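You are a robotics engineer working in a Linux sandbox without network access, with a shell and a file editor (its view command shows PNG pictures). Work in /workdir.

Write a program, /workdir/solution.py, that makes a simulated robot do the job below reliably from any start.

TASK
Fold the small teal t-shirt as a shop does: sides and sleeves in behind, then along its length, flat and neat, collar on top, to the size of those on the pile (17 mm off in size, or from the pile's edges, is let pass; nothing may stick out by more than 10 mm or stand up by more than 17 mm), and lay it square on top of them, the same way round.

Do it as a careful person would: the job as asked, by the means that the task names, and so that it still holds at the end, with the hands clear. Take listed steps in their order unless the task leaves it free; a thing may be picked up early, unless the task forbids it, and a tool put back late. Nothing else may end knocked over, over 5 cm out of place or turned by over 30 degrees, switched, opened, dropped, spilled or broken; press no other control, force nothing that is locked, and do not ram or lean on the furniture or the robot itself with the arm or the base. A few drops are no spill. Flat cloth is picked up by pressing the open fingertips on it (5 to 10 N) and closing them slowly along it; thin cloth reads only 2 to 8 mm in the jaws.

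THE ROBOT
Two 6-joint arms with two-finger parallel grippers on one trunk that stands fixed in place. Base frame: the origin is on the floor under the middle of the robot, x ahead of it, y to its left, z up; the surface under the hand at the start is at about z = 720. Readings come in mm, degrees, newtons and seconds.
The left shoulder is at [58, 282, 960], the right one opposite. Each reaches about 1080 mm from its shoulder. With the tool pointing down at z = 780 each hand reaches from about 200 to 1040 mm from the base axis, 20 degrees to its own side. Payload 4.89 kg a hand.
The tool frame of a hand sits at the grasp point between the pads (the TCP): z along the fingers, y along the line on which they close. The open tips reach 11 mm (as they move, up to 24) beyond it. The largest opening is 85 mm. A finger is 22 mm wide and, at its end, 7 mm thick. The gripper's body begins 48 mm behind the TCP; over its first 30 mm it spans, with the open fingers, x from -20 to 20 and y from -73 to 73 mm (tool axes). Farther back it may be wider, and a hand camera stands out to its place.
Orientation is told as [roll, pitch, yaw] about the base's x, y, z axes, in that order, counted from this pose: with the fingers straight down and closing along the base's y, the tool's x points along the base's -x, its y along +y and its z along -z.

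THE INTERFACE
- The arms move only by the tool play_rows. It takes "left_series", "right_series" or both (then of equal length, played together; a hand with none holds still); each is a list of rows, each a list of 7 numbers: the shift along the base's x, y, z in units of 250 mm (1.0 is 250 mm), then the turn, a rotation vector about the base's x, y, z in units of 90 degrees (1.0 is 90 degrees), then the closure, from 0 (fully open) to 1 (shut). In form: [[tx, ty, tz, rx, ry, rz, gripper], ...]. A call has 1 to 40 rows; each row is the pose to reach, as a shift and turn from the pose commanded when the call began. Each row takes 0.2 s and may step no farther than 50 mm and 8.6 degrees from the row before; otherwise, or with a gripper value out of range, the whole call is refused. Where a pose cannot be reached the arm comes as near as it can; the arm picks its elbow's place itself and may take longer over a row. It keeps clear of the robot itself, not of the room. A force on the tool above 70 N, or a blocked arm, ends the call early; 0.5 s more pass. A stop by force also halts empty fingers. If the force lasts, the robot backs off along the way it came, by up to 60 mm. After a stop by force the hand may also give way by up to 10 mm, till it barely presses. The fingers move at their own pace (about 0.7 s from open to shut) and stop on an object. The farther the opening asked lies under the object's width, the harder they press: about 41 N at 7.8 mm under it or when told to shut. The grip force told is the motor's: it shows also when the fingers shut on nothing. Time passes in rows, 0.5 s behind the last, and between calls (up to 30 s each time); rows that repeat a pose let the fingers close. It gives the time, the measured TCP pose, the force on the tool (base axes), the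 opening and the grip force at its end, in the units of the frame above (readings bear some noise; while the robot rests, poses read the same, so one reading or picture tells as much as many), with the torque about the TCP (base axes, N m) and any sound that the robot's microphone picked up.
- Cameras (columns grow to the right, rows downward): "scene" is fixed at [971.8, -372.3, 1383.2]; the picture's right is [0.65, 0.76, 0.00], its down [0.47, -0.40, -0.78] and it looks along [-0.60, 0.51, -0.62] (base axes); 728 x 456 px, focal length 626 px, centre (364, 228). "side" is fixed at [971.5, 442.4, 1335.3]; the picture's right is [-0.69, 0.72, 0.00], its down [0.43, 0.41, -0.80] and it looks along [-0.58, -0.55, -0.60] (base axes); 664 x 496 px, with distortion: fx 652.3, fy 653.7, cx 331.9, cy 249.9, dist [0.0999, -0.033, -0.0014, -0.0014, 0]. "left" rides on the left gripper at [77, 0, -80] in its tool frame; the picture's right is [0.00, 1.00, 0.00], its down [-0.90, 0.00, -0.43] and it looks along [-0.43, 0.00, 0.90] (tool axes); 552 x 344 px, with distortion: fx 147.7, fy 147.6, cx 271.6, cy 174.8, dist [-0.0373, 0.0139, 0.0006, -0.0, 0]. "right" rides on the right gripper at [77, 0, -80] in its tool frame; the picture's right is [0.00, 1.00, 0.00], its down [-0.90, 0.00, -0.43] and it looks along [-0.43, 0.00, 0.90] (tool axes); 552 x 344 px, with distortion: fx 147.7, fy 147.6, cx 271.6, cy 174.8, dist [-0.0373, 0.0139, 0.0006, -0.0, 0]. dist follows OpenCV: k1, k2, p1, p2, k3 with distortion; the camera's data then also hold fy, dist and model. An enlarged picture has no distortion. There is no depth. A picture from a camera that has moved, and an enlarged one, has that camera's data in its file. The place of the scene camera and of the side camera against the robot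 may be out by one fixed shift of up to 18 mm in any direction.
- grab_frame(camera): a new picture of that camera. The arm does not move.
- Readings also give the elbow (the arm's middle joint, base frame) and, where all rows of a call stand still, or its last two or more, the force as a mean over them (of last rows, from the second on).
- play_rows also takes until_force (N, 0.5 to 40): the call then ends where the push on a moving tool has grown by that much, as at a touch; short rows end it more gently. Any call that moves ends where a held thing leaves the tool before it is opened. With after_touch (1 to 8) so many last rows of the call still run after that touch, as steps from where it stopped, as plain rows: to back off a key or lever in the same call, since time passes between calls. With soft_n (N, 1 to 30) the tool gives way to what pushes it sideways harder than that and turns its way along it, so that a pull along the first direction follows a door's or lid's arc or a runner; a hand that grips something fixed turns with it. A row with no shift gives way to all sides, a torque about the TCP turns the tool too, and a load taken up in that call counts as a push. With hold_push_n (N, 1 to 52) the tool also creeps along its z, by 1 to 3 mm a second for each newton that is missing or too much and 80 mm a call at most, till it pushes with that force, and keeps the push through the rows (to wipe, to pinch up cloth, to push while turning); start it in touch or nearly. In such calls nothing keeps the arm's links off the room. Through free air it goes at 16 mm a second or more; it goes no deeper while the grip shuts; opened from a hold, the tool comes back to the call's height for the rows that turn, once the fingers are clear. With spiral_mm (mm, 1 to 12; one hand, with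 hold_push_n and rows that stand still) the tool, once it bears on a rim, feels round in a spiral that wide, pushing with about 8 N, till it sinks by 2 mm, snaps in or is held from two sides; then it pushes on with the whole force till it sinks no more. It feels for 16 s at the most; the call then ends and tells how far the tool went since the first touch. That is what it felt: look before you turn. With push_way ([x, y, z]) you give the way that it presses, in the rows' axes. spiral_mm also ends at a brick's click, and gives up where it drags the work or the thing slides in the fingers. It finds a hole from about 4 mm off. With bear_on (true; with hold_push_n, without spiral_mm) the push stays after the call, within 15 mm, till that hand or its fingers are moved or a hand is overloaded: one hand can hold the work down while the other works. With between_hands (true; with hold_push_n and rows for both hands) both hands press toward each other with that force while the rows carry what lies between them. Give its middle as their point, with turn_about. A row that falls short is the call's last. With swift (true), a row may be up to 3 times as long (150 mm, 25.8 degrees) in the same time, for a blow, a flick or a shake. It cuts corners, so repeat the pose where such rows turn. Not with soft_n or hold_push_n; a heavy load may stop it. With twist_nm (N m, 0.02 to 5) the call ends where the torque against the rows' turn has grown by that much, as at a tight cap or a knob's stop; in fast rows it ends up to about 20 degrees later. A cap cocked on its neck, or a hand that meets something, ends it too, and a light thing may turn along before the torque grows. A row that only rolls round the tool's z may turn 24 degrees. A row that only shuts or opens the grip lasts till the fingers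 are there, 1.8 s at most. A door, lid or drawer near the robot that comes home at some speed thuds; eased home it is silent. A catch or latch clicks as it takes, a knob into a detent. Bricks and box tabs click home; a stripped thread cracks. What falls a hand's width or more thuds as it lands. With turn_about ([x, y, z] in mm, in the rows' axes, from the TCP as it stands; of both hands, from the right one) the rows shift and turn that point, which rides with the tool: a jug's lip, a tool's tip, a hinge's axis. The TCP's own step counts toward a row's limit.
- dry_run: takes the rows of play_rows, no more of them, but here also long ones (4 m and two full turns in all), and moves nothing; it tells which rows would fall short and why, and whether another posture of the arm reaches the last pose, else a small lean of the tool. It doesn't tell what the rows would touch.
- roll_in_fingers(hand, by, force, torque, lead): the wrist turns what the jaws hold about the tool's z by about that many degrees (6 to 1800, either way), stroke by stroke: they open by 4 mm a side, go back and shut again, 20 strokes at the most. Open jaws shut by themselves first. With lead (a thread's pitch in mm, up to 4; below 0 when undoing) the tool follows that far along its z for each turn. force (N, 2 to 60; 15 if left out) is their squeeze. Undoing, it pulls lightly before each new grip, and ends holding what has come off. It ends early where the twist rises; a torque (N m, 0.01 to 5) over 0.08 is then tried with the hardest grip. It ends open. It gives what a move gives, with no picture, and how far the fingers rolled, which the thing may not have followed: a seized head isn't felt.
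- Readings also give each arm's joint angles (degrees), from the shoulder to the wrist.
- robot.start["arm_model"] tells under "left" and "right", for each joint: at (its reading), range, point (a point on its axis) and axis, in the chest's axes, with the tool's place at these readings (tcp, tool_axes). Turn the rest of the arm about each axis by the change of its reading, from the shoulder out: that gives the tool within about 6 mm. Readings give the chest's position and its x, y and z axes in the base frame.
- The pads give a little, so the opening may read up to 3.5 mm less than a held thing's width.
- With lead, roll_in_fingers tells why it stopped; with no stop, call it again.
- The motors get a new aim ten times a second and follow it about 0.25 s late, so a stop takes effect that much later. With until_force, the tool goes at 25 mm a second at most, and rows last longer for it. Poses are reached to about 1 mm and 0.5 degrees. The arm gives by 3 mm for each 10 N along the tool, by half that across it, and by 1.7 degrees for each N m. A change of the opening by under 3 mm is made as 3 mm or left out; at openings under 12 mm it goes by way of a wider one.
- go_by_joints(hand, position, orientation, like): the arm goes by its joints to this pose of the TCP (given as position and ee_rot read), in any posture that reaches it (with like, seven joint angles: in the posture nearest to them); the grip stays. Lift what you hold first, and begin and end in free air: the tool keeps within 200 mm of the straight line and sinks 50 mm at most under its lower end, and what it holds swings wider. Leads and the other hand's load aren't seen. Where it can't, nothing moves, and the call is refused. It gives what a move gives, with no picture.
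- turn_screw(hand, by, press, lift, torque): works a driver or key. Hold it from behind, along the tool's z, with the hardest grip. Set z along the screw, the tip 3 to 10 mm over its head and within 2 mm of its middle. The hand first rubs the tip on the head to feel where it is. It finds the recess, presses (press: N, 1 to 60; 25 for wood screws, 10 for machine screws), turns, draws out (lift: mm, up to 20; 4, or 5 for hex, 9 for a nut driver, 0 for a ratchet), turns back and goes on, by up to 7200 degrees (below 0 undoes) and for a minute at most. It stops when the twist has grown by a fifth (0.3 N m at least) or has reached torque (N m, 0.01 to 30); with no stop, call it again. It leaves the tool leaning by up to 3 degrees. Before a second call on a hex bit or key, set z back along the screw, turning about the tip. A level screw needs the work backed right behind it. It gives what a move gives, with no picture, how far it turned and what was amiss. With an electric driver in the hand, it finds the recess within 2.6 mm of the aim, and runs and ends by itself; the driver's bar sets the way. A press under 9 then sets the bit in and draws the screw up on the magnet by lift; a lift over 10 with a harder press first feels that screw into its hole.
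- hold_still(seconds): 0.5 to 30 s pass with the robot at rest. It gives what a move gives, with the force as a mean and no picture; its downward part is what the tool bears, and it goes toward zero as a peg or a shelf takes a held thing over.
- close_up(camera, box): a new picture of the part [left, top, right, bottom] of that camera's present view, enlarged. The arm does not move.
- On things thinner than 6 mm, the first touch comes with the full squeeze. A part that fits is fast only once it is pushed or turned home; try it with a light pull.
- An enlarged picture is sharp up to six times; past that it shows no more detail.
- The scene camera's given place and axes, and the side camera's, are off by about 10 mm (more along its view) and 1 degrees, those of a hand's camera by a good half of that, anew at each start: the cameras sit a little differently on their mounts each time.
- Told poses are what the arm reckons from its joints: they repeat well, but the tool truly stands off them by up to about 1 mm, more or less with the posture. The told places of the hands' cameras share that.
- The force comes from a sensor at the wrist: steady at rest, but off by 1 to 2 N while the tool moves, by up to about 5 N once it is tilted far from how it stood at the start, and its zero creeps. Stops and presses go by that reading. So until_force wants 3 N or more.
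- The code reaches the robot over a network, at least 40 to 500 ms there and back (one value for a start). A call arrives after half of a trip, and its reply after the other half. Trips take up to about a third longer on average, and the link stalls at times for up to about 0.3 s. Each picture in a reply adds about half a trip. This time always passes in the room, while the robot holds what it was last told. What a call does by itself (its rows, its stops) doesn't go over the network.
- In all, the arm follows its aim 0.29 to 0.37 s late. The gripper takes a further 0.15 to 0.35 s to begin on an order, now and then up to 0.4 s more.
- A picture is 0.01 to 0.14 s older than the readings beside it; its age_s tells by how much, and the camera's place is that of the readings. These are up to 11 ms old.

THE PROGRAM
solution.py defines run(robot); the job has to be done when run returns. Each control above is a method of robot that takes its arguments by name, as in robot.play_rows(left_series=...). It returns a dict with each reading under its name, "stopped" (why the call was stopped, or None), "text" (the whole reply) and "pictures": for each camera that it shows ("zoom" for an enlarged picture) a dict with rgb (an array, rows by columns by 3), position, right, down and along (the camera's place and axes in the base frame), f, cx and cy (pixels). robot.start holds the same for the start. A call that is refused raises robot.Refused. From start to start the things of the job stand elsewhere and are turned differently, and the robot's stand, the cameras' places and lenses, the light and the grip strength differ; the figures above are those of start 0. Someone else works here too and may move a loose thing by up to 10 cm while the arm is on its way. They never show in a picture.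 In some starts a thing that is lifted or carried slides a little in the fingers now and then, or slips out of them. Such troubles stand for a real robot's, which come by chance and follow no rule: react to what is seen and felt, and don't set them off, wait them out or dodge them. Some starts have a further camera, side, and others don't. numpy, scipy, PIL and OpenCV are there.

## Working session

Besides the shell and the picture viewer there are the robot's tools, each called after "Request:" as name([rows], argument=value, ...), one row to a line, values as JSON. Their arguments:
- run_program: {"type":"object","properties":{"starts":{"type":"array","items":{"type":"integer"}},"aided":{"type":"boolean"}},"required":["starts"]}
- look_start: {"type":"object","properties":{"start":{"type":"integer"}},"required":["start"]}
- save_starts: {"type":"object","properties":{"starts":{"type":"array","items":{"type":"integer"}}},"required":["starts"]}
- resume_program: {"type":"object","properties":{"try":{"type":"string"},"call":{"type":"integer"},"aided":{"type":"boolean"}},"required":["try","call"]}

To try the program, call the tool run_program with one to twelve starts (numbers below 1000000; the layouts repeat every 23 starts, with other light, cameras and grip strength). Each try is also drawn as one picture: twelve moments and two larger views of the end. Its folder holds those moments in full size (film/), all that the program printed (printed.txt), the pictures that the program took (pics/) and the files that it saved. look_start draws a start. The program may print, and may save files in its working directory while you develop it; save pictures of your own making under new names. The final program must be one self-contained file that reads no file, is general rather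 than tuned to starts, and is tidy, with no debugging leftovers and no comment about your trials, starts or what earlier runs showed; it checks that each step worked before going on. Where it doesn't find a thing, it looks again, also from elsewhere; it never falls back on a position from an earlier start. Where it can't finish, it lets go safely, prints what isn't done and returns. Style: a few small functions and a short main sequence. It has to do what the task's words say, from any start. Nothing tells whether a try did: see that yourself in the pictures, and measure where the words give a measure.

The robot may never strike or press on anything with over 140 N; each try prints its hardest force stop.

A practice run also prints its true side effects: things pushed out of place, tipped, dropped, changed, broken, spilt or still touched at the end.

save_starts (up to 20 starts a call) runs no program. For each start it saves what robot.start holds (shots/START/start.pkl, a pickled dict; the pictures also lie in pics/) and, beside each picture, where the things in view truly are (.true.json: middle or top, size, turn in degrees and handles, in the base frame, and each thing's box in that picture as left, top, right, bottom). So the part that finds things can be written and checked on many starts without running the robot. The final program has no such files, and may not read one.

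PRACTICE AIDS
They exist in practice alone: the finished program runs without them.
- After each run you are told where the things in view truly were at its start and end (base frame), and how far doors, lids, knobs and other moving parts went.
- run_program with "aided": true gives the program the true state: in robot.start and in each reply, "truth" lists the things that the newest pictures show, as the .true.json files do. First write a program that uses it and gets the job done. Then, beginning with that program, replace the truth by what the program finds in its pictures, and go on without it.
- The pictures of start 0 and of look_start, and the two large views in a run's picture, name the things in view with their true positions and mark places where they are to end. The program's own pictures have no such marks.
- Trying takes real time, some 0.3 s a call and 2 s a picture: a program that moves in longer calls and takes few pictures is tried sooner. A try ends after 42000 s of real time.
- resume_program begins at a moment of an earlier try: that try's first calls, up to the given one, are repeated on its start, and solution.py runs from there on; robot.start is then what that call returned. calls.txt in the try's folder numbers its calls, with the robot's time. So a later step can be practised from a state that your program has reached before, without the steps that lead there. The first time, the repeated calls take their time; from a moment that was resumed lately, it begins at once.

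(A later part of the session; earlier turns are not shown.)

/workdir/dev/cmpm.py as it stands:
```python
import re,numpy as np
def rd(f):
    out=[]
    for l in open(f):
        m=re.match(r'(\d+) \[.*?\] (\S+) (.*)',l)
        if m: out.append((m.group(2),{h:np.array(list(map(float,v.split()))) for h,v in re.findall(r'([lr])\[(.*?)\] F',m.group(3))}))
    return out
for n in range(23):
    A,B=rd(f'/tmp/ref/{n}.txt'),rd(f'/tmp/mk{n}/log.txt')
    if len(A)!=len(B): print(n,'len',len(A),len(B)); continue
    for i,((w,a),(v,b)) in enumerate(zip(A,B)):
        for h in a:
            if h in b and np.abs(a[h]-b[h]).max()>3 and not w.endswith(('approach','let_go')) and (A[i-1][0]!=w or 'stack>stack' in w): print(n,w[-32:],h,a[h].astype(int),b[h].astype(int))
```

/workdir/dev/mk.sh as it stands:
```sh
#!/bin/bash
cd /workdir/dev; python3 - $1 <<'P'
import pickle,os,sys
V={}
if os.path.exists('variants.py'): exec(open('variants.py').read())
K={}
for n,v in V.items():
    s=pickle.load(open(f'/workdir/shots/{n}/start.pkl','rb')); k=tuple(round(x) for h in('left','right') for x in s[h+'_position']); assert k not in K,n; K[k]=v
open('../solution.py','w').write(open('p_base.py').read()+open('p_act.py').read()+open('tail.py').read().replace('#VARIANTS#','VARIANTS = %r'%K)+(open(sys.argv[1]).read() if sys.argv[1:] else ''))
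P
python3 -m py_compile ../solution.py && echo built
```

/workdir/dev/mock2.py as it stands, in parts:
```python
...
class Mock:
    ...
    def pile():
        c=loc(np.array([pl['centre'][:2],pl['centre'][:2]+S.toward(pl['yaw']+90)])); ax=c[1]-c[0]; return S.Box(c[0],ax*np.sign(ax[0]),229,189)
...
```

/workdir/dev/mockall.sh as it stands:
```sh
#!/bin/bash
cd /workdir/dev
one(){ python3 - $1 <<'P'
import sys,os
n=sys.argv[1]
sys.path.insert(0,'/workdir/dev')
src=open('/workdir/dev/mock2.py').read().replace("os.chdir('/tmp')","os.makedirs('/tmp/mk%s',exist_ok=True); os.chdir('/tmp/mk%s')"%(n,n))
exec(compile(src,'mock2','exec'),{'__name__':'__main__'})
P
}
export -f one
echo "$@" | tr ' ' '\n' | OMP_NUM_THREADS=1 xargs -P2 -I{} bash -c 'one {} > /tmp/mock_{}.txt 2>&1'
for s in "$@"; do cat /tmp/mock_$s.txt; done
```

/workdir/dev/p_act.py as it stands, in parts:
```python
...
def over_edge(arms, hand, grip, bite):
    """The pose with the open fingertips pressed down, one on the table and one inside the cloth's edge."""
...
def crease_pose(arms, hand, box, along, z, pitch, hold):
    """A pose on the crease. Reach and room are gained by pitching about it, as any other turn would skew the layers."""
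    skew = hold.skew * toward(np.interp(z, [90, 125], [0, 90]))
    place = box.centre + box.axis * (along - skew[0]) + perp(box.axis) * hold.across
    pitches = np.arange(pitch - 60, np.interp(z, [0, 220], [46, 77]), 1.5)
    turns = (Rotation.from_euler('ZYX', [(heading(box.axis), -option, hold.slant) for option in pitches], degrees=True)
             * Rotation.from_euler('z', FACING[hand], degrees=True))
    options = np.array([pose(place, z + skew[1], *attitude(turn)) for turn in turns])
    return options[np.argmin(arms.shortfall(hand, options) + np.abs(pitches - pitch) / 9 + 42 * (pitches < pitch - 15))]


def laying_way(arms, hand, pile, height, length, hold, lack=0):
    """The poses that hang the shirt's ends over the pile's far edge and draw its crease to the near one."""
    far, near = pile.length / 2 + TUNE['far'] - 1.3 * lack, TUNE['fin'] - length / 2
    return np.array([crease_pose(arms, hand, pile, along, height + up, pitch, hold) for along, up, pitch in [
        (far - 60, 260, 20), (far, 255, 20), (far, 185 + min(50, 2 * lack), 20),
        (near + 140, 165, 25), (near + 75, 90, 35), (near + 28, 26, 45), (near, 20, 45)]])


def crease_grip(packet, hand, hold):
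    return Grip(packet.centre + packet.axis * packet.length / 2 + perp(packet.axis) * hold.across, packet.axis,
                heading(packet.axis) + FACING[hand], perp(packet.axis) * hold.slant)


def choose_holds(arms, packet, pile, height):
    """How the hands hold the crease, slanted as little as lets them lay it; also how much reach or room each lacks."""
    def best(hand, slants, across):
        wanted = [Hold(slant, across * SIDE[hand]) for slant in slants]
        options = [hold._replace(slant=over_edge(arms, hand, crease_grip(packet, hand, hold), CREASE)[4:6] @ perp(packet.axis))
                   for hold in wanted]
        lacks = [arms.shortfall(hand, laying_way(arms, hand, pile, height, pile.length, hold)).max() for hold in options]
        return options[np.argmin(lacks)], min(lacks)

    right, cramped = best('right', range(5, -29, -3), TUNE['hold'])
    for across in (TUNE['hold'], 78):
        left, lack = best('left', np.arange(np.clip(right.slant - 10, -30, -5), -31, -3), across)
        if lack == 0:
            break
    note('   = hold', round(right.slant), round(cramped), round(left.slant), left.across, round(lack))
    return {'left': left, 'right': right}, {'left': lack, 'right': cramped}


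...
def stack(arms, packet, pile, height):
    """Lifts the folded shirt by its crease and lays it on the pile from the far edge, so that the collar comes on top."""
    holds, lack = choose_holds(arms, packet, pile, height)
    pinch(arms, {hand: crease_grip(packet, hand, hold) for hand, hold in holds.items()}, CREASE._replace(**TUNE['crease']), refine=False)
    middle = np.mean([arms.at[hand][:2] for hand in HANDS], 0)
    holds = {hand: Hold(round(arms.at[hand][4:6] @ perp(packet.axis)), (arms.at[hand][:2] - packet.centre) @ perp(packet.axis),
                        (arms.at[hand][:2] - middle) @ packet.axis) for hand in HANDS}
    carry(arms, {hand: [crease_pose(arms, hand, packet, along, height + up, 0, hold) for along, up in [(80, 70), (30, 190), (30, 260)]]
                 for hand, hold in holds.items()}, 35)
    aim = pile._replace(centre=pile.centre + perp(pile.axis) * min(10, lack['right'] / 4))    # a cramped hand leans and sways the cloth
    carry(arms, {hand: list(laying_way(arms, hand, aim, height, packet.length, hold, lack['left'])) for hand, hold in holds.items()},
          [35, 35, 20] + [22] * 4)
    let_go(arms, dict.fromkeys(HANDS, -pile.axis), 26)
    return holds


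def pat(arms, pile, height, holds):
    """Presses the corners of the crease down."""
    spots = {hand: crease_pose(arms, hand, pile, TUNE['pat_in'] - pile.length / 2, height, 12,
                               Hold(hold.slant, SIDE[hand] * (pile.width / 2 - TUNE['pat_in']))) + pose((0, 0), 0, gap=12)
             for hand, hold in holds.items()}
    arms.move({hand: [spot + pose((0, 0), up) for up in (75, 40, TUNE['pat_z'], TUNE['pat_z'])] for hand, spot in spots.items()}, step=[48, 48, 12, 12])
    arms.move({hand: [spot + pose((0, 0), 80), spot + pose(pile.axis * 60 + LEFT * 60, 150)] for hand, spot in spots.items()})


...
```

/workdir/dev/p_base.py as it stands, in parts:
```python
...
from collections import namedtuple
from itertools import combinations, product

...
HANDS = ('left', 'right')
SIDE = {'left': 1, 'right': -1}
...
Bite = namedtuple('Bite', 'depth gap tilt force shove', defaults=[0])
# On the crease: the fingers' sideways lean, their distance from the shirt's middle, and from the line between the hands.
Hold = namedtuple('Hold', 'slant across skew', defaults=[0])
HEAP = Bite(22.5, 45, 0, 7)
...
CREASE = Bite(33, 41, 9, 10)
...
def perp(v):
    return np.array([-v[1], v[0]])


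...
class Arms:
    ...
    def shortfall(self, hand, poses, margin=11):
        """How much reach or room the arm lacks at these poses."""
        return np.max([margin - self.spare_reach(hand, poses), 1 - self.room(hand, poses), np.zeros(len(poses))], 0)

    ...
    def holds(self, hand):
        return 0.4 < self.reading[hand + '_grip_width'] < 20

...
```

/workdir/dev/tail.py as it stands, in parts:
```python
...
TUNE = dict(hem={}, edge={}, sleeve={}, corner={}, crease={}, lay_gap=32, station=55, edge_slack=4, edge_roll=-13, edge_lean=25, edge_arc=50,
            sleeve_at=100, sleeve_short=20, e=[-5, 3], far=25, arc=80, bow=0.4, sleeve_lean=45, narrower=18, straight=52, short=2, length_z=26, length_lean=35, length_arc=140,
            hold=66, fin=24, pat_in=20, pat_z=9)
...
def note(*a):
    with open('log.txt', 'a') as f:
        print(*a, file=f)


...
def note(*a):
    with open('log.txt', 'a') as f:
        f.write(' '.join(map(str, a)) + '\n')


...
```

```bash
cd /workdir/dev; python3 - <<'P'
b=open('p_base.py').read(); a=open('p_act.py').read()
def rep(s,o,n):
    assert s.count(o)==1,(s.count(o),o); return s.replace(o,n)
b=rep(b,'''# On the crease: the fingers' sideways lean, their distance from the shirt's middle, and from the line between the hands.
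Hold = namedtuple('Hold', 'slant across skew', defaults=[0])''','''# On the crease: the fingers' sideways lean, their forward lean at the end of the lay,
# their distance from the shirt's middle, and that from the line between the hands.
Hold = namedtuple('Hold', 'slant pitch across skew', defaults=[0])''')
a=rep(a,"    pitches = np.arange(pitch - 60, np.interp","    pitch = min(pitch, hold.pitch)\n    pitches = np.arange(pitch - 15, np.interp")
a=rep(a," + 42 * (pitches < pitch - 15))",")")
old=a[a.index("    def best(hand, slants, across):"):a.index("    note('   = hold'")]
new='''    def best(hand, *choices):
        options = [hold._replace(slant=over_edge(arms, hand, crease_grip(packet, hold, hand), CREASE)[4:6] @ perp(packet.axis))
                   for hold in starmap(Hold, product(*choices))]
        lacks = [arms.shortfall(hand, laying_way(arms, hand, pile, height, pile.length, hold)).max() for hold in options]
        return min(zip(options, lacks), key=lambda option: option[1] - option[0].pitch + abs(option[0].across) / 99)

    right, cramped = best('right', range(5, -29, -3), (45, 3), (-TUNE['hold'],))
    left, lack = best('left', np.arange(np.clip(right.slant - 10, -30, -5), -31, -3), (right.pitch,), (TUNE['hold'], 78))
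'''
a=a.replace(old,new.replace("crease_grip(packet, hold, hand)","crease_grip(packet, hand, hold)"))
a=rep(a,"round(right.slant), round(cramped)","round(right.slant), right.pitch, round(cramped)")
a=rep(a,'''    holds = {hand: Hold(round(arms.at[hand][4:6] @ perp(packet.axis)), (arms.at[hand][:2] - packet.centre) @ perp(packet.axis),
                        (arms.at[hand][:2] - middle) @ packet.axis) for hand in HANDS}''','''    holds = {hand: Hold(arms.at[hand][4:6] @ perp(packet.axis), hold.pitch, (arms.at[hand][:2] - packet.centre) @ perp(packet.axis),
                        (arms.at[hand][:2] - middle) @ packet.axis) for hand, hold in holds.items()}''')
a=rep(a,"Hold(hold.slant, SIDE[hand] * (pile.width / 2 - TUNE['pat_in'])))","Hold(hold.slant, hold.pitch, SIDE[hand] * (pile.width / 2 - TUNE['pat_in'])))")
b=rep(b,"from itertools import combinations, product","from itertools import combinations, product, starmap")
open('p_base.py','w').write(b); open('p_act.py','w').write(a)
P
./mk.sh; time ./mockall.sh $(seq 0 22) > /tmp/after.txt; diff <(grep -v == /tmp/before.txt) <(grep -v == /tmp/after.txt) | cut -c1-170; grep == /tmp/after.txt | cut -c1-6,60-; python3 cmpm.py
```

```text
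built
30c30
<    123 stack>stack {'wall right 1': (15, 20)}
---
>    123 stack>stack {'wall right 1': (15, 12)}
44c44
<    62 hang_and_lay {'chest right': (15, 4)}
---
>    62 hang_and_lay {'chest right': (14, 4)}
50a51
>    139 stack>stack>let_go {'arms60': (17, 5)}
== 0 t['hem_place (450, -10)', 'hold -1 45 0 -14 66 0', 'hold -1 45 0 -14 66 0'] 
== 1 t['hem_place (480, 0)', 'hold -10 45 0 -20 66 0', 'hold -10 45 0 -20 66 0'] 
== 2 t['hem_place (470, 0)', 'hold -4 45 0 -14 66 0', 'hold -4 45 0 -14 66 0'] 
== 3 t['hem_place (450, 0)', 'hold -4 45 0 -14 66 0', 'hold -4 45 0 -14 66 0'] 
== 4 t['hem_place (430, 0)', 'hold 5 45 0 -29 78 0', 'hold 5 45 0 -29 78 0'] 
== 5 t['hem_place (430, -30)', 'hold 5 45 0 -8 66 0', 'hold 5 45 0 -8 66 0'] 
== 6 t['hem_place (430, -20)', 'hold -1 45 0 -11 66 0', 'hold -1 45 0 -11 66 0'] 
== 7 t['hem_place (410, -10)', 'hold 5 45 0 -14 66 0', 'hold 5 45 0 -14 66 0'] 
== 8 t['hem_place (430, -10)', 'hold -16 45 0 -26 66 0', 'hold -16 45 0 -26 66 0'] 
== 9 t['hem_place (390, -80)', 'hold -8 45 29 -18 66 0', 'hold -8 45 8 -18 66 0'] 
== 10 ['hem_place (390, 0)', ' Not done: the left hand does not reach the cloth'] 
== 11  ['hem_place (480, 0)', 'hold 5 45 0 -29 78 49', 'hold 5 45 0 -29 78 7'] 
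== 12  ['hem_place (430, -40)', 'hold -7 45 0 -17 66 0', 'hold -7 45 0 -17 66 0'] 
== 13  ['hem_place (390, -60)', 'hold -10 45 35 -20 66 0', 'hold -10 45 17 -20 66 0'] 
== 14  ['hem_place (470, -10)', 'hold -10 45 0 -20 66 0', 'hold -10 45 0 -20 66 0'] 
== 15  ['hem_place (420, 0)', 'hold -6 45 58 -16 66 0', 'hold -6 45 35 -16 66 0'] 
== 16  ['hem_place (430, -20)', 'hold -16 45 0 -26 66 0', 'hold -16 45 0 -26 66 0'] 
== 17  ['hem_place (410, 0)', 'hold 5 45 0 -11 66 0', 'hold 5 45 0 -11 66 0'] 
== 18  ['hem_place (390, 0)', 'hold 5 3 0 -26 78 65', 'hold 5 3 0 -26 78 23'] 
== 19  ['hem_place (480, 0)', 'hold -4 45 0 -29 78 42', 'hold 5 45 0 -29 78 0'] 
== 20  ['hem_place (390, 0)', 'hold 5 45 0 -5 66 0', 'hold 5 45 0 -5 66 0'] 
== 21  ['hem_place (480, 0)', 'hold 5 45 0 -8 66 0', 'hold 5 45 0 -8 66 0'] 
== 22  ['hem_place (430, -10)', 'hold -7 45 0 -17 66 0', 'hold -7 45 0 -17 66 0'] 
18 len 92 93
real	0m46.491s
user	1m27.512s
sys	0m1.510s
```

```bash
cd /workdir/dev; for f in p_act p_base tail; do cp $f.py ${f}_023.py; done
```

```text
(no output)
```

Request:
run_program(starts=[41,64,24,25,27,29,36,39,40,42,45,66], aided=true)

```text
start 41: the program ran to its end; ended at 260 s after 115 calls; force stops 0; side effects: none; picture: runs/023_start41/film.png
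truly, at the start (base frame, mm): small teal t-shirt middle [471.0, -440.0, 746.0], its own corners (two of the hem, then the upper outer ends) [[472.0, -459.0, 721.0], [510.0, -404.0, 721.0], [533.0, -369.0, 725.0], [432.0, -531.0, 721.0]], the middle of its top edge [575.0, -391.0, 721.0], 24% lying open; raised panel middle [658.0, 14.0, 729.0], turned -135.0 degrees; raised panel middle [723.0, -51.0, 729.0], turned -135.0 degrees; folded t-shirt middle [316.0, -627.0, 772.0], turned -134.0 degrees; folded t-shirt middle [318.0, -627.0, 751.0], turned -133.0 degrees; walnut peg middle [759.0, -160.0, 737.0], turned -135.0 degrees; walnut peg middle [792.0, -127.0, 737.0], turned -135.0 degrees; folded t-shirt middle [316.0, -635.0, 730.0], turned -135.0 degrees; walnut peg middle [825.0, -94.0, 737.0], turned -135.0 degrees; peg holder middle [810.0, -145.0, 729.0], turned -135.0 degrees; walnut peg middle [795.0, -195.0, 737.0], turned -135.0 degrees
truly, at the end (base frame, mm): small teal t-shirt middle [501.0, -288.0, 728.0], its own corners (two of the hem, then the upper outer ends) [[656.0, -441.0, 736.0], [652.0, -450.0, 738.0], [398.0, -207.0, 739.0], [441.0, -156.0, 742.0]], the middle of its top edge [365.0, -149.0, 711.0], 50% lying open; folded t-shirt middle [316.0, -627.0, 772.0], turned -134.0 degrees; folded t-shirt middle [318.0, -627.0, 751.0], turned -133.0 degrees; walnut peg middle [825.0, -94.0, 737.0], turned -135.0 degrees; walnut peg middle [792.0, -127.0, 737.0], turned -135.0 degrees; walnut peg middle [860.0, -130.0, 737.0], turned -135.0 degrees; walnut peg middle [827.0, -162.0, 737.0], turned -135.0 degrees; folded t-shirt middle [316.0, -635.0, 730.0], turned -135.0 degrees; walnut peg middle [759.0, -160.0, 737.0], turned -135.0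 degrees; peg holder middle [810.0, -145.0, 729.0], turned -135.0 degrees; walnut peg middle [795.0, -195.0, 737.0], turned -135.0 degrees; raised panel middle [723.0, -51.0, 729.0], turned -135.0 degrees; raised panel middle [658.0, 14.0, 729.0], turned -135.0 degrees

start 64: the program ran to its end; ended at 219 s after 103 calls; force stops 0; side effects: none; picture: runs/023_start64/film.png
truly, at the start (base frame, mm): small teal t-shirt middle [471.0, -440.0, 746.0], its own corners (two of the hem, then the upper outer ends) [[472.0, -459.0, 721.0], [510.0, -404.0, 721.0], [533.0, -369.0, 725.0], [432.0, -531.0, 721.0]], the middle of its top edge [575.0, -391.0, 721.0], 24% lying open; folded t-shirt middle [316.0, -627.0, 772.0], turned -134.0 degrees; folded t-shirt middle [318.0, -627.0, 751.0], turned -133.0 degrees; folded t-shirt middle [316.0, -635.0, 730.0], turned -135.0 degrees; raised panel middle [658.0, 14.0, 729.0], turned -135.0 degrees; raised panel middle [723.0, -51.0, 729.0], turned -135.0 degrees; walnut peg middle [759.0, -160.0, 737.0], turned -135.0 degrees; walnut peg middle [792.0, -127.0, 737.0], turned -135.0 degrees; walnut peg middle [795.0, -195.0, 737.0], turned -135.0 degrees
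truly, at the end (base frame, mm): small teal t-shirt middle [497.0, -303.0, 728.0], its own corners (two of the hem, then the upper outer ends) [[662.0, -441.0, 730.0], [650.0, -457.0, 737.0], [414.0, -204.0, 754.0], [373.0, -279.0, 729.0]], the middle of its top edge [359.0, -163.0, 717.0], 47% lying open; folded t-shirt middle [316.0, -627.0, 772.0], turned -134.0 degrees; folded t-shirt middle [318.0, -627.0, 751.0], turned -133.0 degrees; walnut peg middle [825.0, -94.0, 737.0], turned -135.0 degrees; walnut peg middle [792.0, -127.0, 737.0], turned -135.0 degrees; walnut peg middle [860.0, -130.0, 737.0], turned -135.0 degrees; folded t-shirt middle [316.0, -635.0, 730.0], turned -135.0 degrees; walnut peg middle [827.0, -162.0, 737.0], turned -135.0 degrees; walnut peg middle [759.0, -160.0, 737.0], turned -135.0 degrees; peg holder middle [810.0, -145.0, 729.0], turned -135.0 degrees; walnut peg middle [795.0, -195.0, 737.0], turned -135.0 degrees; raised panel middle [723.0, -51.0, 729.0], turned -135.0 degrees; raised panel middle [658.0, 14.0, 729.0], turned -135.0 degrees

start 24: the program ran to its end; ended at 286 s after 133 calls; force stops 0; side effects: none; picture: runs/023_start24/film.png
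truly, at the start (base frame, mm): small teal t-shirt middle [669.0, -50.0, 746.0], its own corners (two of the hem, then the upper outer ends) [[687.0, -54.0, 721.0], [645.0, -2.0, 721.0], [618.0, 31.0, 725.0], [744.0, -113.0, 721.0]], the middle of its top edge [652.0, 64.0, 721.0], 24% lying open; walnut peg middle [650.0, 374.0, 737.0], turned -90.0 degrees; folded t-shirt middle [555.0, -304.0, 772.0], turned -93.0 degrees; walnut peg middle [700.0, 374.0, 737.0], turned -90.0 degrees; walnut peg middle [650.0, 420.0, 737.0], turned -90.0 degrees; raised panel middle [547.0, 425.0, 729.0], turned -90.0 degrees; folded t-shirt middle [553.0, -306.0, 751.0], turned -92.0 degrees; walnut peg middle [700.0, 420.0, 737.0], turned -90.0 degrees; peg holder middle [675.0, 420.0, 729.0], turned -90.0 degrees; raised panel middle [455.0, 425.0, 729.0], turned -90.0 degrees; walnut peg middle [650.0, 466.0, 737.0], turned -90.0 degrees; folded t-shirt middle [559.0, -314.0, 730.0], turned -95.0 degrees; walnut peg middle [700.0, 466.0, 737.0], turned -90.0 degrees
truly, at the end (base frame, mm): small teal t-shirt middle [544.0, -312.0, 795.0], its own corners (two of the hem, then the upper outer ends) [[650.0, -267.0, 787.0], [623.0, -358.0, 789.0], [607.0, -341.0, 796.0], [573.0, -372.0, 806.0]], the middle of its top edge [664.0, -305.0, 784.0], 28% lying open; folded t-shirt middle [555.0, -304.0, 772.0], turned -93.0 degrees; folded t-shirt middle [553.0, -306.0, 751.0], turned -92.0 degrees; walnut peg middle [650.0, 466.0, 737.0], turned -90.0 degrees; walnut peg middle [650.0, 420.0, 737.0], turned -90.0 degrees; walnut peg middle [700.0, 466.0, 737.0], turned -90.0 degrees; walnut peg middle [700.0, 420.0, 737.0], turned -90.0 degrees; walnut peg middle [650.0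, 374.0, 737.0], turned -90.0 degrees; peg holder middle [675.0, 420.0, 729.0], turned -90.0 degrees; folded t-shirt middle [559.0, -314.0, 730.0], turned -95.0 degrees; walnut peg middle [700.0, 374.0, 737.0], turned -90.0 degrees; raised panel middle [547.0, 425.0, 729.0], turned -90.0 degrees; raised panel middle [455.0, 425.0, 729.0], turned -90.0 degrees

start 25: the program ran to its end; ended at 275 s after 133 calls; force stops 0; side effects: none; picture: runs/023_start25/film.png
truly, at the start (base frame, mm): small teal t-shirt middle [647.0, 36.0, 746.0], its own corners (two of the hem, then the upper outer ends) [[662.0, 24.0, 721.0], [649.0, 90.0, 721.0], [641.0, 131.0, 725.0], [685.0, -55.0, 721.0]], the middle of its top edge [686.0, 145.0, 721.0], 24% lying open; folded t-shirt middle [594.0, -243.0, 772.0], turned -88.0 degrees; folded t-shirt middle [595.0, -241.0, 751.0], turned -87.0 degrees; folded t-shirt middle [601.0, -248.0, 730.0], turned -89.0 degrees; walnut peg middle [650.0, 474.0, 737.0], turned -90.0 degrees; walnut peg middle [700.0, 474.0, 737.0], turned -90.0 degrees; walnut peg middle [650.0, 520.0, 737.0], turned -90.0 degrees; walnut peg middle [700.0, 520.0, 737.0], turned -90.0 degrees; peg holder middle [675.0, 520.0, 729.0], turned -90.0 degrees; raised panel middle [547.0, 525.0, 729.0], turned -90.0 degrees; walnut peg middle [650.0, 566.0, 737.0], turned -90.0 degrees; walnut peg middle [700.0, 566.0, 737.0], turned -90.0 degrees; raised panel middle [455.0, 525.0, 729.0], turned -90.0 degrees
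truly, at the end (base frame, mm): small teal t-shirt middle [588.0, -252.0, 797.0], its own corners (two of the hem, then the upper outer ends) [[681.0, -238.0, 784.0], [655.0, -272.0, 789.0], [658.0, -316.0, 792.0], [639.0, -304.0, 820.0]], the middle of its top edge [707.0, -237.0, 782.0], 28% lying open; folded t-shirt middle [594.0, -243.0, 772.0], turned -88.0 degrees; folded t-shirt middle [595.0, -241.0, 751.0], turned -87.0 degrees; walnut peg middle [650.0, 520.0, 737.0], turned -90.0 degrees; walnut peg middle [650.0, 474.0, 737.0], turned -90.0 degrees; walnut peg middle [700.0, 520.0, 737.0], turned -90.0 degrees; folded t-shirt middle [601.0, -248.0, 730.0], turned -89.0 degrees; walnut peg middle [700.0, 474.0, 737.0], turned -90.0 degrees; peg holder middle [675.0, 520.0, 729.0], turned -90.0 degrees; raised panel middle [547.0, 525.0, 729.0], turned -90.0 degrees

start 27: the program ran to its end; ended at 272 s after 113 calls; force stops 0; side effects: none; picture: runs/023_start27/film.png
truly, at the start (base frame, mm): small teal t-shirt middle [733.0, -87.0, 746.0], its own corners (two of the hem, then the upper outer ends) [[749.0, -97.0, 721.0], [727.0, -34.0, 721.0], [712.0, 6.0, 725.0], [784.0, -172.0, 721.0]], the middle of its top edge [755.0, 26.0, 721.0], 24% lying open; raised panel middle [697.0, 375.0, 729.0], turned -90.0 degrees; raised panel middle [605.0, 375.0, 729.0], turned -90.0 degrees; walnut peg middle [800.0, 324.0, 737.0], turned -90.0 degrees; walnut peg middle [800.0, 370.0, 737.0], turned -90.0 degrees; folded t-shirt middle [757.0, -342.0, 772.0], turned -96.0 degrees; walnut peg middle [800.0, 416.0, 737.0], turned -90.0 degrees; folded t-shirt middle [755.0, -346.0, 751.0], turned -95.0 degrees; walnut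 peg middle [850.0, 324.0, 737.0], turned -90.0 degrees; peg holder middle [825.0, 370.0, 729.0], turned -90.0 degrees; walnut peg middle [850.0, 370.0, 737.0], turned -90.0 degrees; walnut peg middle [850.0, 416.0, 737.0], turned -90.0 degrees; folded t-shirt middle [761.0, -354.0, 730.0], turned -97.0 degrees
truly, at the end (base frame, mm): small teal t-shirt middle [883.0, 65.0, 734.0], its own corners (two of the hem, then the upper outer ends) [[687.0, 154.0, 732.0], [960.0, 245.0, 738.0], [800.0, -23.0, 722.0], [846.0, 112.0, 759.0]], the middle of its top edge [922.0, -123.0, 746.0], 39% lying open; folded t-shirt middle [757.0, -342.0, 772.0], turned -96.0 degrees; folded t-shirt middle [755.0, -346.0, 751.0], turned -95.0 degrees; walnut peg middle [800.0, 416.0, 737.0], turned -90.0 degrees; walnut peg middle [800.0, 370.0, 737.0], turned -90.0 degrees; walnut peg middle [850.0, 416.0, 737.0], turned -90.0 degrees; folded t-shirt middle [761.0, -354.0, 730.0], turned -97.0 degrees; walnut peg middle [850.0, 370.0, 737.0], turned -90.0 degrees; walnut peg middle [800.0, 324.0, 737.0], turned -90.0 degrees; peg holder middle [825.0, 370.0, 729.0], turned -90.0 degrees; walnut peg middle [850.0, 324.0, 737.0], turned -90.0 degrees; raised panel middle [697.0, 375.0, 729.0], turned -90.0 degrees; raised panel middle [605.0, 375.0, 729.0], turned -90.0 degrees

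start 29: the program ran to its end; ended at 327 s after 133 calls; force stops 0; side effects: none; picture: runs/023_start29/film.png
truly, at the start (base frame, mm): small teal t-shirt middle [717.0, 109.0, 746.0], its own corners (two of the hem, then the upper outer ends) [[735.0, 104.0, 721.0], [698.0, 159.0, 721.0], [675.0, 194.0, 725.0], [787.0, 39.0, 721.0]], the middle of its top edge [711.0, 224.0, 721.0], 24% lying open; folded t-shirt middle [756.0, -104.0, 772.0], turned -94.0 degrees; folded t-shirt middle [755.0, -106.0, 751.0], turned -93.0 degrees; folded t-shirt middle [760.0, -114.0, 730.0], turned -95.0 degrees; walnut peg middle [700.0, 524.0, 737.0], turned -90.0 degrees; walnut peg middle [750.0, 524.0, 737.0], turned -90.0 degrees; walnut peg middle [700.0, 570.0, 737.0], turned -90.0 degrees; walnut peg middle [750.0, 570.0, 737.0], turned -90.0 degrees; raised panel middle [597.0, 575.0, 729.0], turned -90.0 degrees; peg holder middle [725.0, 570.0, 729.0], turned -90.0 degrees; walnut peg middle [700.0, 616.0, 737.0], turned -90.0 degrees; raised panel middle [505.0, 575.0, 729.0], turned -90.0 degrees; walnut peg middle [750.0, 616.0, 737.0], turned -90.0 degrees
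truly, at the end (base frame, mm): small teal t-shirt middle [746.0, -110.0, 796.0], its own corners (two of the hem, then the upper outer ends) [[833.0, -100.0, 805.0], [830.0, -139.0, 794.0], [809.0, -144.0, 796.0], [778.0, -154.0, 812.0]], the middle of its top edge [857.0, -110.0, 784.0], 26% lying open; folded t-shirt middle [756.0, -104.0, 772.0], turned -94.0 degrees; walnut peg middle [700.0, 616.0, 737.0], turned -90.0 degrees; walnut peg middle [700.0, 570.0, 737.0], turned -90.0 degrees; folded t-shirt middle [755.0, -106.0, 751.0], turned -93.0 degrees; walnut peg middle [750.0, 616.0, 737.0], turned -90.0 degrees; walnut peg middle [750.0, 570.0, 737.0], turned -90.0 degrees; walnut peg middle [700.0, 524.0, 737.0], turned -90.0 degrees; peg holder middle [725.0, 570.0, 729.0], turned -90.0 degrees; walnut peg middle [750.0, 524.0, 737.0], turned -90.0 degrees; raised panel middle [597.0, 575.0, 729.0], turned -90.0 degrees; folded t-shirt middle [760.0, -114.0, 730.0], turned -95.0 degrees; raised panel middle [505.0, 575.0, 729.0], turned -90.0 degrees

start 36: the program ran to its end; ended at 348 s after 140 calls; force stops 0; side effects: none; picture: runs/023_start36/film.png
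truly, at the start (base frame, mm): small teal t-shirt middle [784.0, 91.0, 746.0], its own corners (two of the hem, then the upper outer ends) [[801.0, 82.0, 721.0], [775.0, 144.0, 721.0], [758.0, 182.0, 725.0], [840.0, 9.0, 721.0]], the middle of its top edge [799.0, 205.0, 721.0], 24% lying open; folded t-shirt middle [807.0, -228.0, 772.0], turned -59.0 degrees; folded t-shirt middle [805.0, -233.0, 751.0], turned -58.0 degrees; folded t-shirt middle [814.0, -235.0, 730.0], turned -61.0 degrees; raised panel middle [655.0, 525.0, 729.0], turned -90.0 degrees; raised panel middle [747.0, 525.0, 729.0], turned -90.0 degrees; walnut peg middle [850.0, 474.0, 737.0], turned -90.0 degrees; walnut peg middle [850.0, 520.0, 737.0], turned -90.0 degrees; walnut peg middle [850.0, 566.0, 737.0], turned -90.0 degrees; walnut peg middle [900.0, 474.0, 737.0], turned -90.0 degrees; peg holder middle [875.0, 520.0, 729.0], turned -90.0 degrees; walnut peg middle [900.0, 520.0, 737.0], turned -90.0 degrees
truly, at the end (base frame, mm): small teal t-shirt middle [805.0, -199.0, 795.0], its own corners (two of the hem, then the upper outer ends) [[879.0, -106.0, 791.0], [919.0, -174.0, 793.0], [874.0, -200.0, 794.0], [835.0, -207.0, 799.0]], the middle of its top edge [889.0, -140.0, 797.0], 27% lying open; folded t-shirt middle [809.0, -191.0, 772.0], turned -59.0 degrees; folded t-shirt middle [807.0, -197.0, 751.0], turned -58.0 degrees; walnut peg middle [850.0, 566.0, 737.0], turned -90.0 degrees; walnut peg middle [850.0, 520.0, 737.0], turned -90.0 degrees; folded t-shirt middle [815.0, -199.0, 730.0], turned -61.0 degrees; walnut peg middle [900.0, 566.0, 737.0], turned -90.0 degrees; walnut peg middle [900.0, 520.0, 737.0], turned -90.0 degrees; walnut peg middle [850.0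, 474.0, 737.0], turned -90.0 degrees; peg holder middle [875.0, 520.0, 729.0], turned -90.0 degrees; walnut peg middle [900.0, 474.0, 737.0], turned -90.0 degrees; raised panel middle [747.0, 525.0, 729.0], turned -90.0 degrees; raised panel middle [655.0, 525.0, 729.0], turned -90.0 degrees

start 39: the program ran to its end; ended at 307 s after 133 calls; force stops 0; side effects: none; picture: runs/023_start39/film.png
truly, at the start (base frame, mm): small teal t-shirt middle [655.0, 136.0, 746.0], its own corners (two of the hem, then the upper outer ends) [[672.0, 128.0, 721.0], [645.0, 189.0, 721.0], [627.0, 227.0, 725.0], [713.0, 55.0, 721.0]], the middle of its top edge [668.0, 251.0, 721.0], 24% lying open; folded t-shirt middle [690.0, -203.0, 772.0], turned -70.0 degrees; folded t-shirt middle [689.0, -206.0, 751.0], turned -69.0 degrees; folded t-shirt middle [697.0, -207.0, 730.0], turned -72.0 degrees; raised panel middle [505.0, 525.0, 729.0], turned -90.0 degrees; walnut peg middle [700.0, 474.0, 737.0], turned -90.0 degrees
truly, at the end (base frame, mm): small teal t-shirt middle [687.0, -217.0, 797.0], its own corners (two of the hem, then the upper outer ends) [[764.0, -164.0, 788.0], [786.0, -224.0, 789.0], [756.0, -213.0, 788.0], [732.0, -255.0, 808.0]], the middle of its top edge [797.0, -180.0, 784.0], 28% lying open; folded t-shirt middle [690.0, -203.0, 772.0], turned -70.0 degrees; folded t-shirt middle [689.0, -206.0, 751.0], turned -69.0 degrees; walnut peg middle [700.0, 566.0, 737.0], turned -90.0 degrees; walnut peg middle [700.0, 520.0, 737.0], turned -90.0 degrees; walnut peg middle [750.0, 566.0, 737.0], turned -90.0 degrees; folded t-shirt middle [697.0, -207.0, 730.0], turned -72.0 degrees; walnut peg middle [750.0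, 520.0, 737.0], turned -90.0 degrees; walnut peg middle [700.0, 474.0, 737.0], turned -90.0 degrees; peg holder middle [725.0, 520.0, 729.0], turned -90.0 degrees; walnut peg middle [750.0, 474.0, 737.0], turned -90.0 degrees; raised panel middle [597.0, 525.0, 729.0], turned -90.0 degrees; raised panel middle [505.0, 525.0, 729.0], turned -90.0 degrees

start 40: the program ran to its end; ended at 283 s after 133 calls; force stops 0; side effects: none; picture: runs/023_start40/film.png
truly, at the start (base frame, mm): small teal t-shirt middle [595.0, -114.0, 746.0], its own corners (two of the hem, then the upper outer ends) [[614.0, -119.0, 721.0], [573.0, -65.0, 721.0], [547.0, -32.0, 725.0], [670.0, -179.0, 721.0]], the middle of its top edge [581.0, 0.0, 721.0], 24% lying open; folded t-shirt middle [639.0, -384.0, 772.0], turned -117.0 degrees; folded t-shirt middle [635.0, -379.0, 751.0], turned -116.0 degrees; folded t-shirt middle [638.0, -387.0, 730.0], turned -118.0 degrees; walnut peg middle [650.0, 274.0, 737.0], turned -90.0 degrees; walnut peg middle [700.0, 274.0, 737.0], turned -90.0 degrees; walnut peg middle [650.0, 320.0, 737.0], turned -90.0 degrees; raised panel middle [547.0, 325.0, 729.0], turned -90.0 degrees; raised panel middle [455.0, 325.0, 729.0], turned -90.0 degrees; walnut peg middle [700.0, 320.0, 737.0], turned -90.0 degrees; peg holder middle [675.0, 320.0, 729.0], turned -90.0 degrees; walnut peg middle [650.0, 366.0, 737.0], turned -90.0 degrees
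truly, at the end (base frame, mm): small teal t-shirt middle [639.0, -381.0, 796.0], its own corners (two of the hem, then the upper outer ends) [[730.0, -376.0, 789.0], [682.0, -438.0, 787.0], [675.0, -453.0, 789.0], [680.0, -445.0, 803.0]], the middle of its top edge [749.0, -430.0, 772.0], 30% lying open; folded t-shirt middle [639.0, -384.0, 772.0], turned -117.0 degrees; folded t-shirt middle [635.0, -379.0, 751.0], turned -116.0 degrees; walnut peg middle [650.0, 366.0, 737.0], turned -90.0 degrees; walnut peg middle [650.0, 320.0, 737.0], turned -90.0 degrees; walnut peg middle [700.0, 366.0, 737.0], turned -90.0 degrees; folded t-shirt middle [638.0, -387.0, 730.0], turned -118.0 degrees; walnut peg middle [700.0, 320.0, 737.0], turned -90.0 degrees; walnut peg middle [650.0, 274.0, 737.0], turned -90.0 degrees; peg holder middle [675.0, 320.0, 729.0], turned -90.0 degrees; walnut peg middle [700.0, 274.0, 737.0], turned -90.0 degrees; raised panel middle [547.0, 325.0, 729.0], turned -90.0 degrees; raised panel middle [455.0, 325.0, 729.0], turned -90.0 degrees

start 42: the program ran to its end; ended at 325 s after 140 calls; force stops 0; side effects: none; picture: runs/023_start42/film.png
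truly, at the start (base frame, mm): small teal t-shirt middle [643.0, -96.0, 746.0], its own corners (two of the hem, then the upper outer ends) [[660.0, -102.0, 721.0], [625.0, -45.0, 721.0], [603.0, -10.0, 725.0], [710.0, -168.0, 721.0]], the middle of its top edge [640.0, 19.0, 721.0], 24% lying open; walnut peg middle [700.0, 324.0, 737.0], turned -90.0 degrees; walnut peg middle [750.0, 324.0, 737.0], turned -90.0 degrees; walnut peg middle [700.0, 370.0, 737.0], turned -90.0 degrees; walnut peg middle [750.0, 370.0, 737.0], turned -90.0 degrees; peg holder middle [725.0, 370.0, 729.0], turned -90.0 degrees; walnut peg middle [700.0, 416.0, 737.0], turned -90.0 degrees; walnut peg middle [750.0, 416.0, 737.0], turned -90.0 degrees; raised panel middle [597.0, 375.0, 729.0], turned -90.0 degrees; folded t-shirt middle [757.0, -414.0, 772.0], turned -93.0 degrees; raised panel middle [505.0, 375.0, 729.0], turned -90.0 degrees; folded t-shirt middle [756.0, -416.0, 751.0], turned -92.0 degrees; folded t-shirt middle [762.0, -424.0, 730.0], turned -95.0 degrees
truly, at the end (base frame, mm): small teal t-shirt middle [724.0, -390.0, 795.0], its own corners (two of the hem, then the upper outer ends) [[835.0, -342.0, 787.0], [805.0, -417.0, 799.0], [785.0, -420.0, 792.0], [763.0, -447.0, 804.0]], the middle of its top edge [834.0, -395.0, 784.0], 27% lying open; folded t-shirt middle [732.0, -384.0, 772.0], turned -93.0 degrees; folded t-shirt middle [731.0, -386.0, 751.0], turned -92.0 degrees; walnut peg middle [700.0, 370.0, 737.0], turned -90.0 degrees; walnut peg middle [700.0, 324.0, 737.0], turned -90.0 degrees; walnut peg middle [750.0, 370.0, 737.0], turned -90.0 degrees; walnut peg middle [750.0, 416.0, 737.0], turned -90.0 degrees; folded t-shirt middle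 [737.0, -394.0, 730.0], turned -95.0 degrees; walnut peg middle [750.0, 324.0, 737.0], turned -90.0 degrees; peg holder middle [725.0, 370.0, 729.0], turned -90.0 degrees; raised panel middle [597.0, 375.0, 729.0], turned -90.0 degrees; raised panel middle [505.0, 375.0, 729.0], turned -90.0 degrees

start 45: the program ran to its end; ended at 280 s after 131 calls; force stops 0; side effects: none; picture: runs/023_start45/film.png
truly, at the start (base frame, mm): small teal t-shirt middle [692.0, -17.0, 746.0], its own corners (two of the hem, then the upper outer ends) [[708.0, -27.0, 721.0], [686.0, 36.0, 721.0], [673.0, 76.0, 725.0], [741.0, -103.0, 721.0]], the middle of its top edge [716.0, 95.0, 721.0], 24% lying open; folded t-shirt middle [683.0, -360.0, 772.0], turned -77.0 degrees; folded t-shirt middle [683.0, -356.0, 751.0], turned -76.0 degrees; walnut peg middle [750.0, 374.0, 737.0], turned -90.0 degrees; raised panel middle [555.0, 425.0, 729.0], turned -90.0 degrees; raised panel middle [647.0, 425.0, 729.0], turned -90.0 degrees; folded t-shirt middle [691.0, -359.0, 730.0], turned -79.0 degrees; walnut peg middle [750.0, 420.0, 737.0], turned -90.0 degrees; walnut peg middle [800.0, 374.0, 737.0], turned -90.0 degrees; peg holder middle [775.0, 420.0, 729.0], turned -90.0 degrees; walnut peg middle [800.0, 420.0, 737.0], turned -90.0 degrees; walnut peg middle [750.0, 466.0, 737.0], turned -90.0 degrees; walnut peg middle [800.0, 466.0, 737.0], turned -90.0 degrees
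truly, at the end (base frame, mm): small teal t-shirt middle [679.0, -367.0, 794.0], its own corners (two of the hem, then the upper outer ends) [[771.0, -292.0, 787.0], [774.0, -390.0, 789.0], [749.0, -378.0, 789.0], [728.0, -402.0, 802.0]], the middle of its top edge [791.0, -336.0, 784.0], 28% lying open; folded t-shirt middle [683.0, -360.0, 772.0], turned -77.0 degrees; folded t-shirt middle [683.0, -356.0, 751.0], turned -76.0 degrees; walnut peg middle [750.0, 420.0, 737.0], turned -90.0 degrees; walnut peg middle [750.0, 466.0, 737.0], turned -90.0 degrees; walnut peg middle [750.0, 374.0, 737.0], turned -90.0 degrees; walnut peg middle [800.0, 420.0, 737.0], turned -90.0 degrees; walnut peg middle [800.0, 466.0, 737.0], turned -90.0 degrees; walnut peg middle [800.0, 374.0, 737.0], turned -90.0 degrees; folded t-shirt middle [691.0, -359.0, 730.0], turned -79.0 degrees; peg holder middle [775.0, 420.0, 729.0], turned -90.0 degrees; raised panel middle [647.0, 425.0, 729.0], turned -90.0 degrees; raised panel middle [555.0, 425.0, 729.0], turned -90.0 degrees

start 66: the program ran to its end; ended at 285 s after 133 calls; force stops 0; side effects: none; picture: runs/023_start66/film.png
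truly, at the start (base frame, mm): small teal t-shirt middle [731.0, 65.0, 746.0], its own corners (two of the hem, then the upper outer ends) [[750.0, 61.0, 721.0], [708.0, 113.0, 721.0], [682.0, 146.0, 725.0], [807.0, 1.0, 721.0]], the middle of its top edge [715.0, 179.0, 721.0], 24% lying open; walnut peg middle [800.0, 474.0, 737.0], turned -90.0 degrees; folded t-shirt middle [767.0, -172.0, 772.0], turned -102.0 degrees; raised panel middle [697.0, 525.0, 729.0], turned -90.0 degrees; raised panel middle [605.0, 525.0, 729.0], turned -90.0 degrees; folded t-shirt middle [764.0, -179.0, 751.0], turned -101.0 degrees; walnut peg middle [850.0, 474.0, 737.0], turned -90.0 degrees; walnut peg middle [800.0, 520.0, 737.0], turned -90.0 degrees; folded t-shirt middle [769.0, -184.0, 730.0], turned -103.0 degrees; peg holder middle [825.0, 520.0, 729.0], turned -90.0 degrees; walnut peg middle [850.0, 520.0, 737.0], turned -90.0 degrees; walnut peg middle [800.0, 566.0, 737.0], turned -90.0 degrees; walnut peg middle [850.0, 566.0, 737.0], turned -90.0 degrees
truly, at the end (base frame, mm): small teal t-shirt middle [760.0, -174.0, 795.0], its own corners (two of the hem, then the upper outer ends) [[865.0, -171.0, 788.0], [847.0, -215.0, 792.0], [820.0, -196.0, 792.0], [792.0, -227.0, 808.0]], the middle of its top edge [873.0, -175.0, 787.0], 27% lying open; folded t-shirt middle [767.0, -172.0, 772.0], turned -102.0 degrees; folded t-shirt middle [764.0, -179.0, 751.0], turned -101.0 degrees; walnut peg middle [800.0, 566.0, 737.0], turned -90.0 degrees; walnut peg middle [800.0, 520.0, 737.0], turned -90.0 degrees; walnut peg middle [850.0, 566.0, 737.0], turned -90.0 degrees; walnut peg middle [850.0, 520.0, 737.0], turned -90.0 degrees; folded t-shirt middle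 [769.0, -184.0, 730.0], turned -103.0 degrees; walnut peg middle [800.0, 474.0, 737.0], turned -90.0 degrees; peg holder middle [825.0, 520.0, 729.0], turned -90.0 degrees; walnut peg middle [850.0, 474.0, 737.0], turned -90.0 degrees; raised panel middle [697.0, 525.0, 729.0], turned -90.0 degrees; raised panel middle [605.0, 525.0, 729.0], turned -90.0 degrees
```

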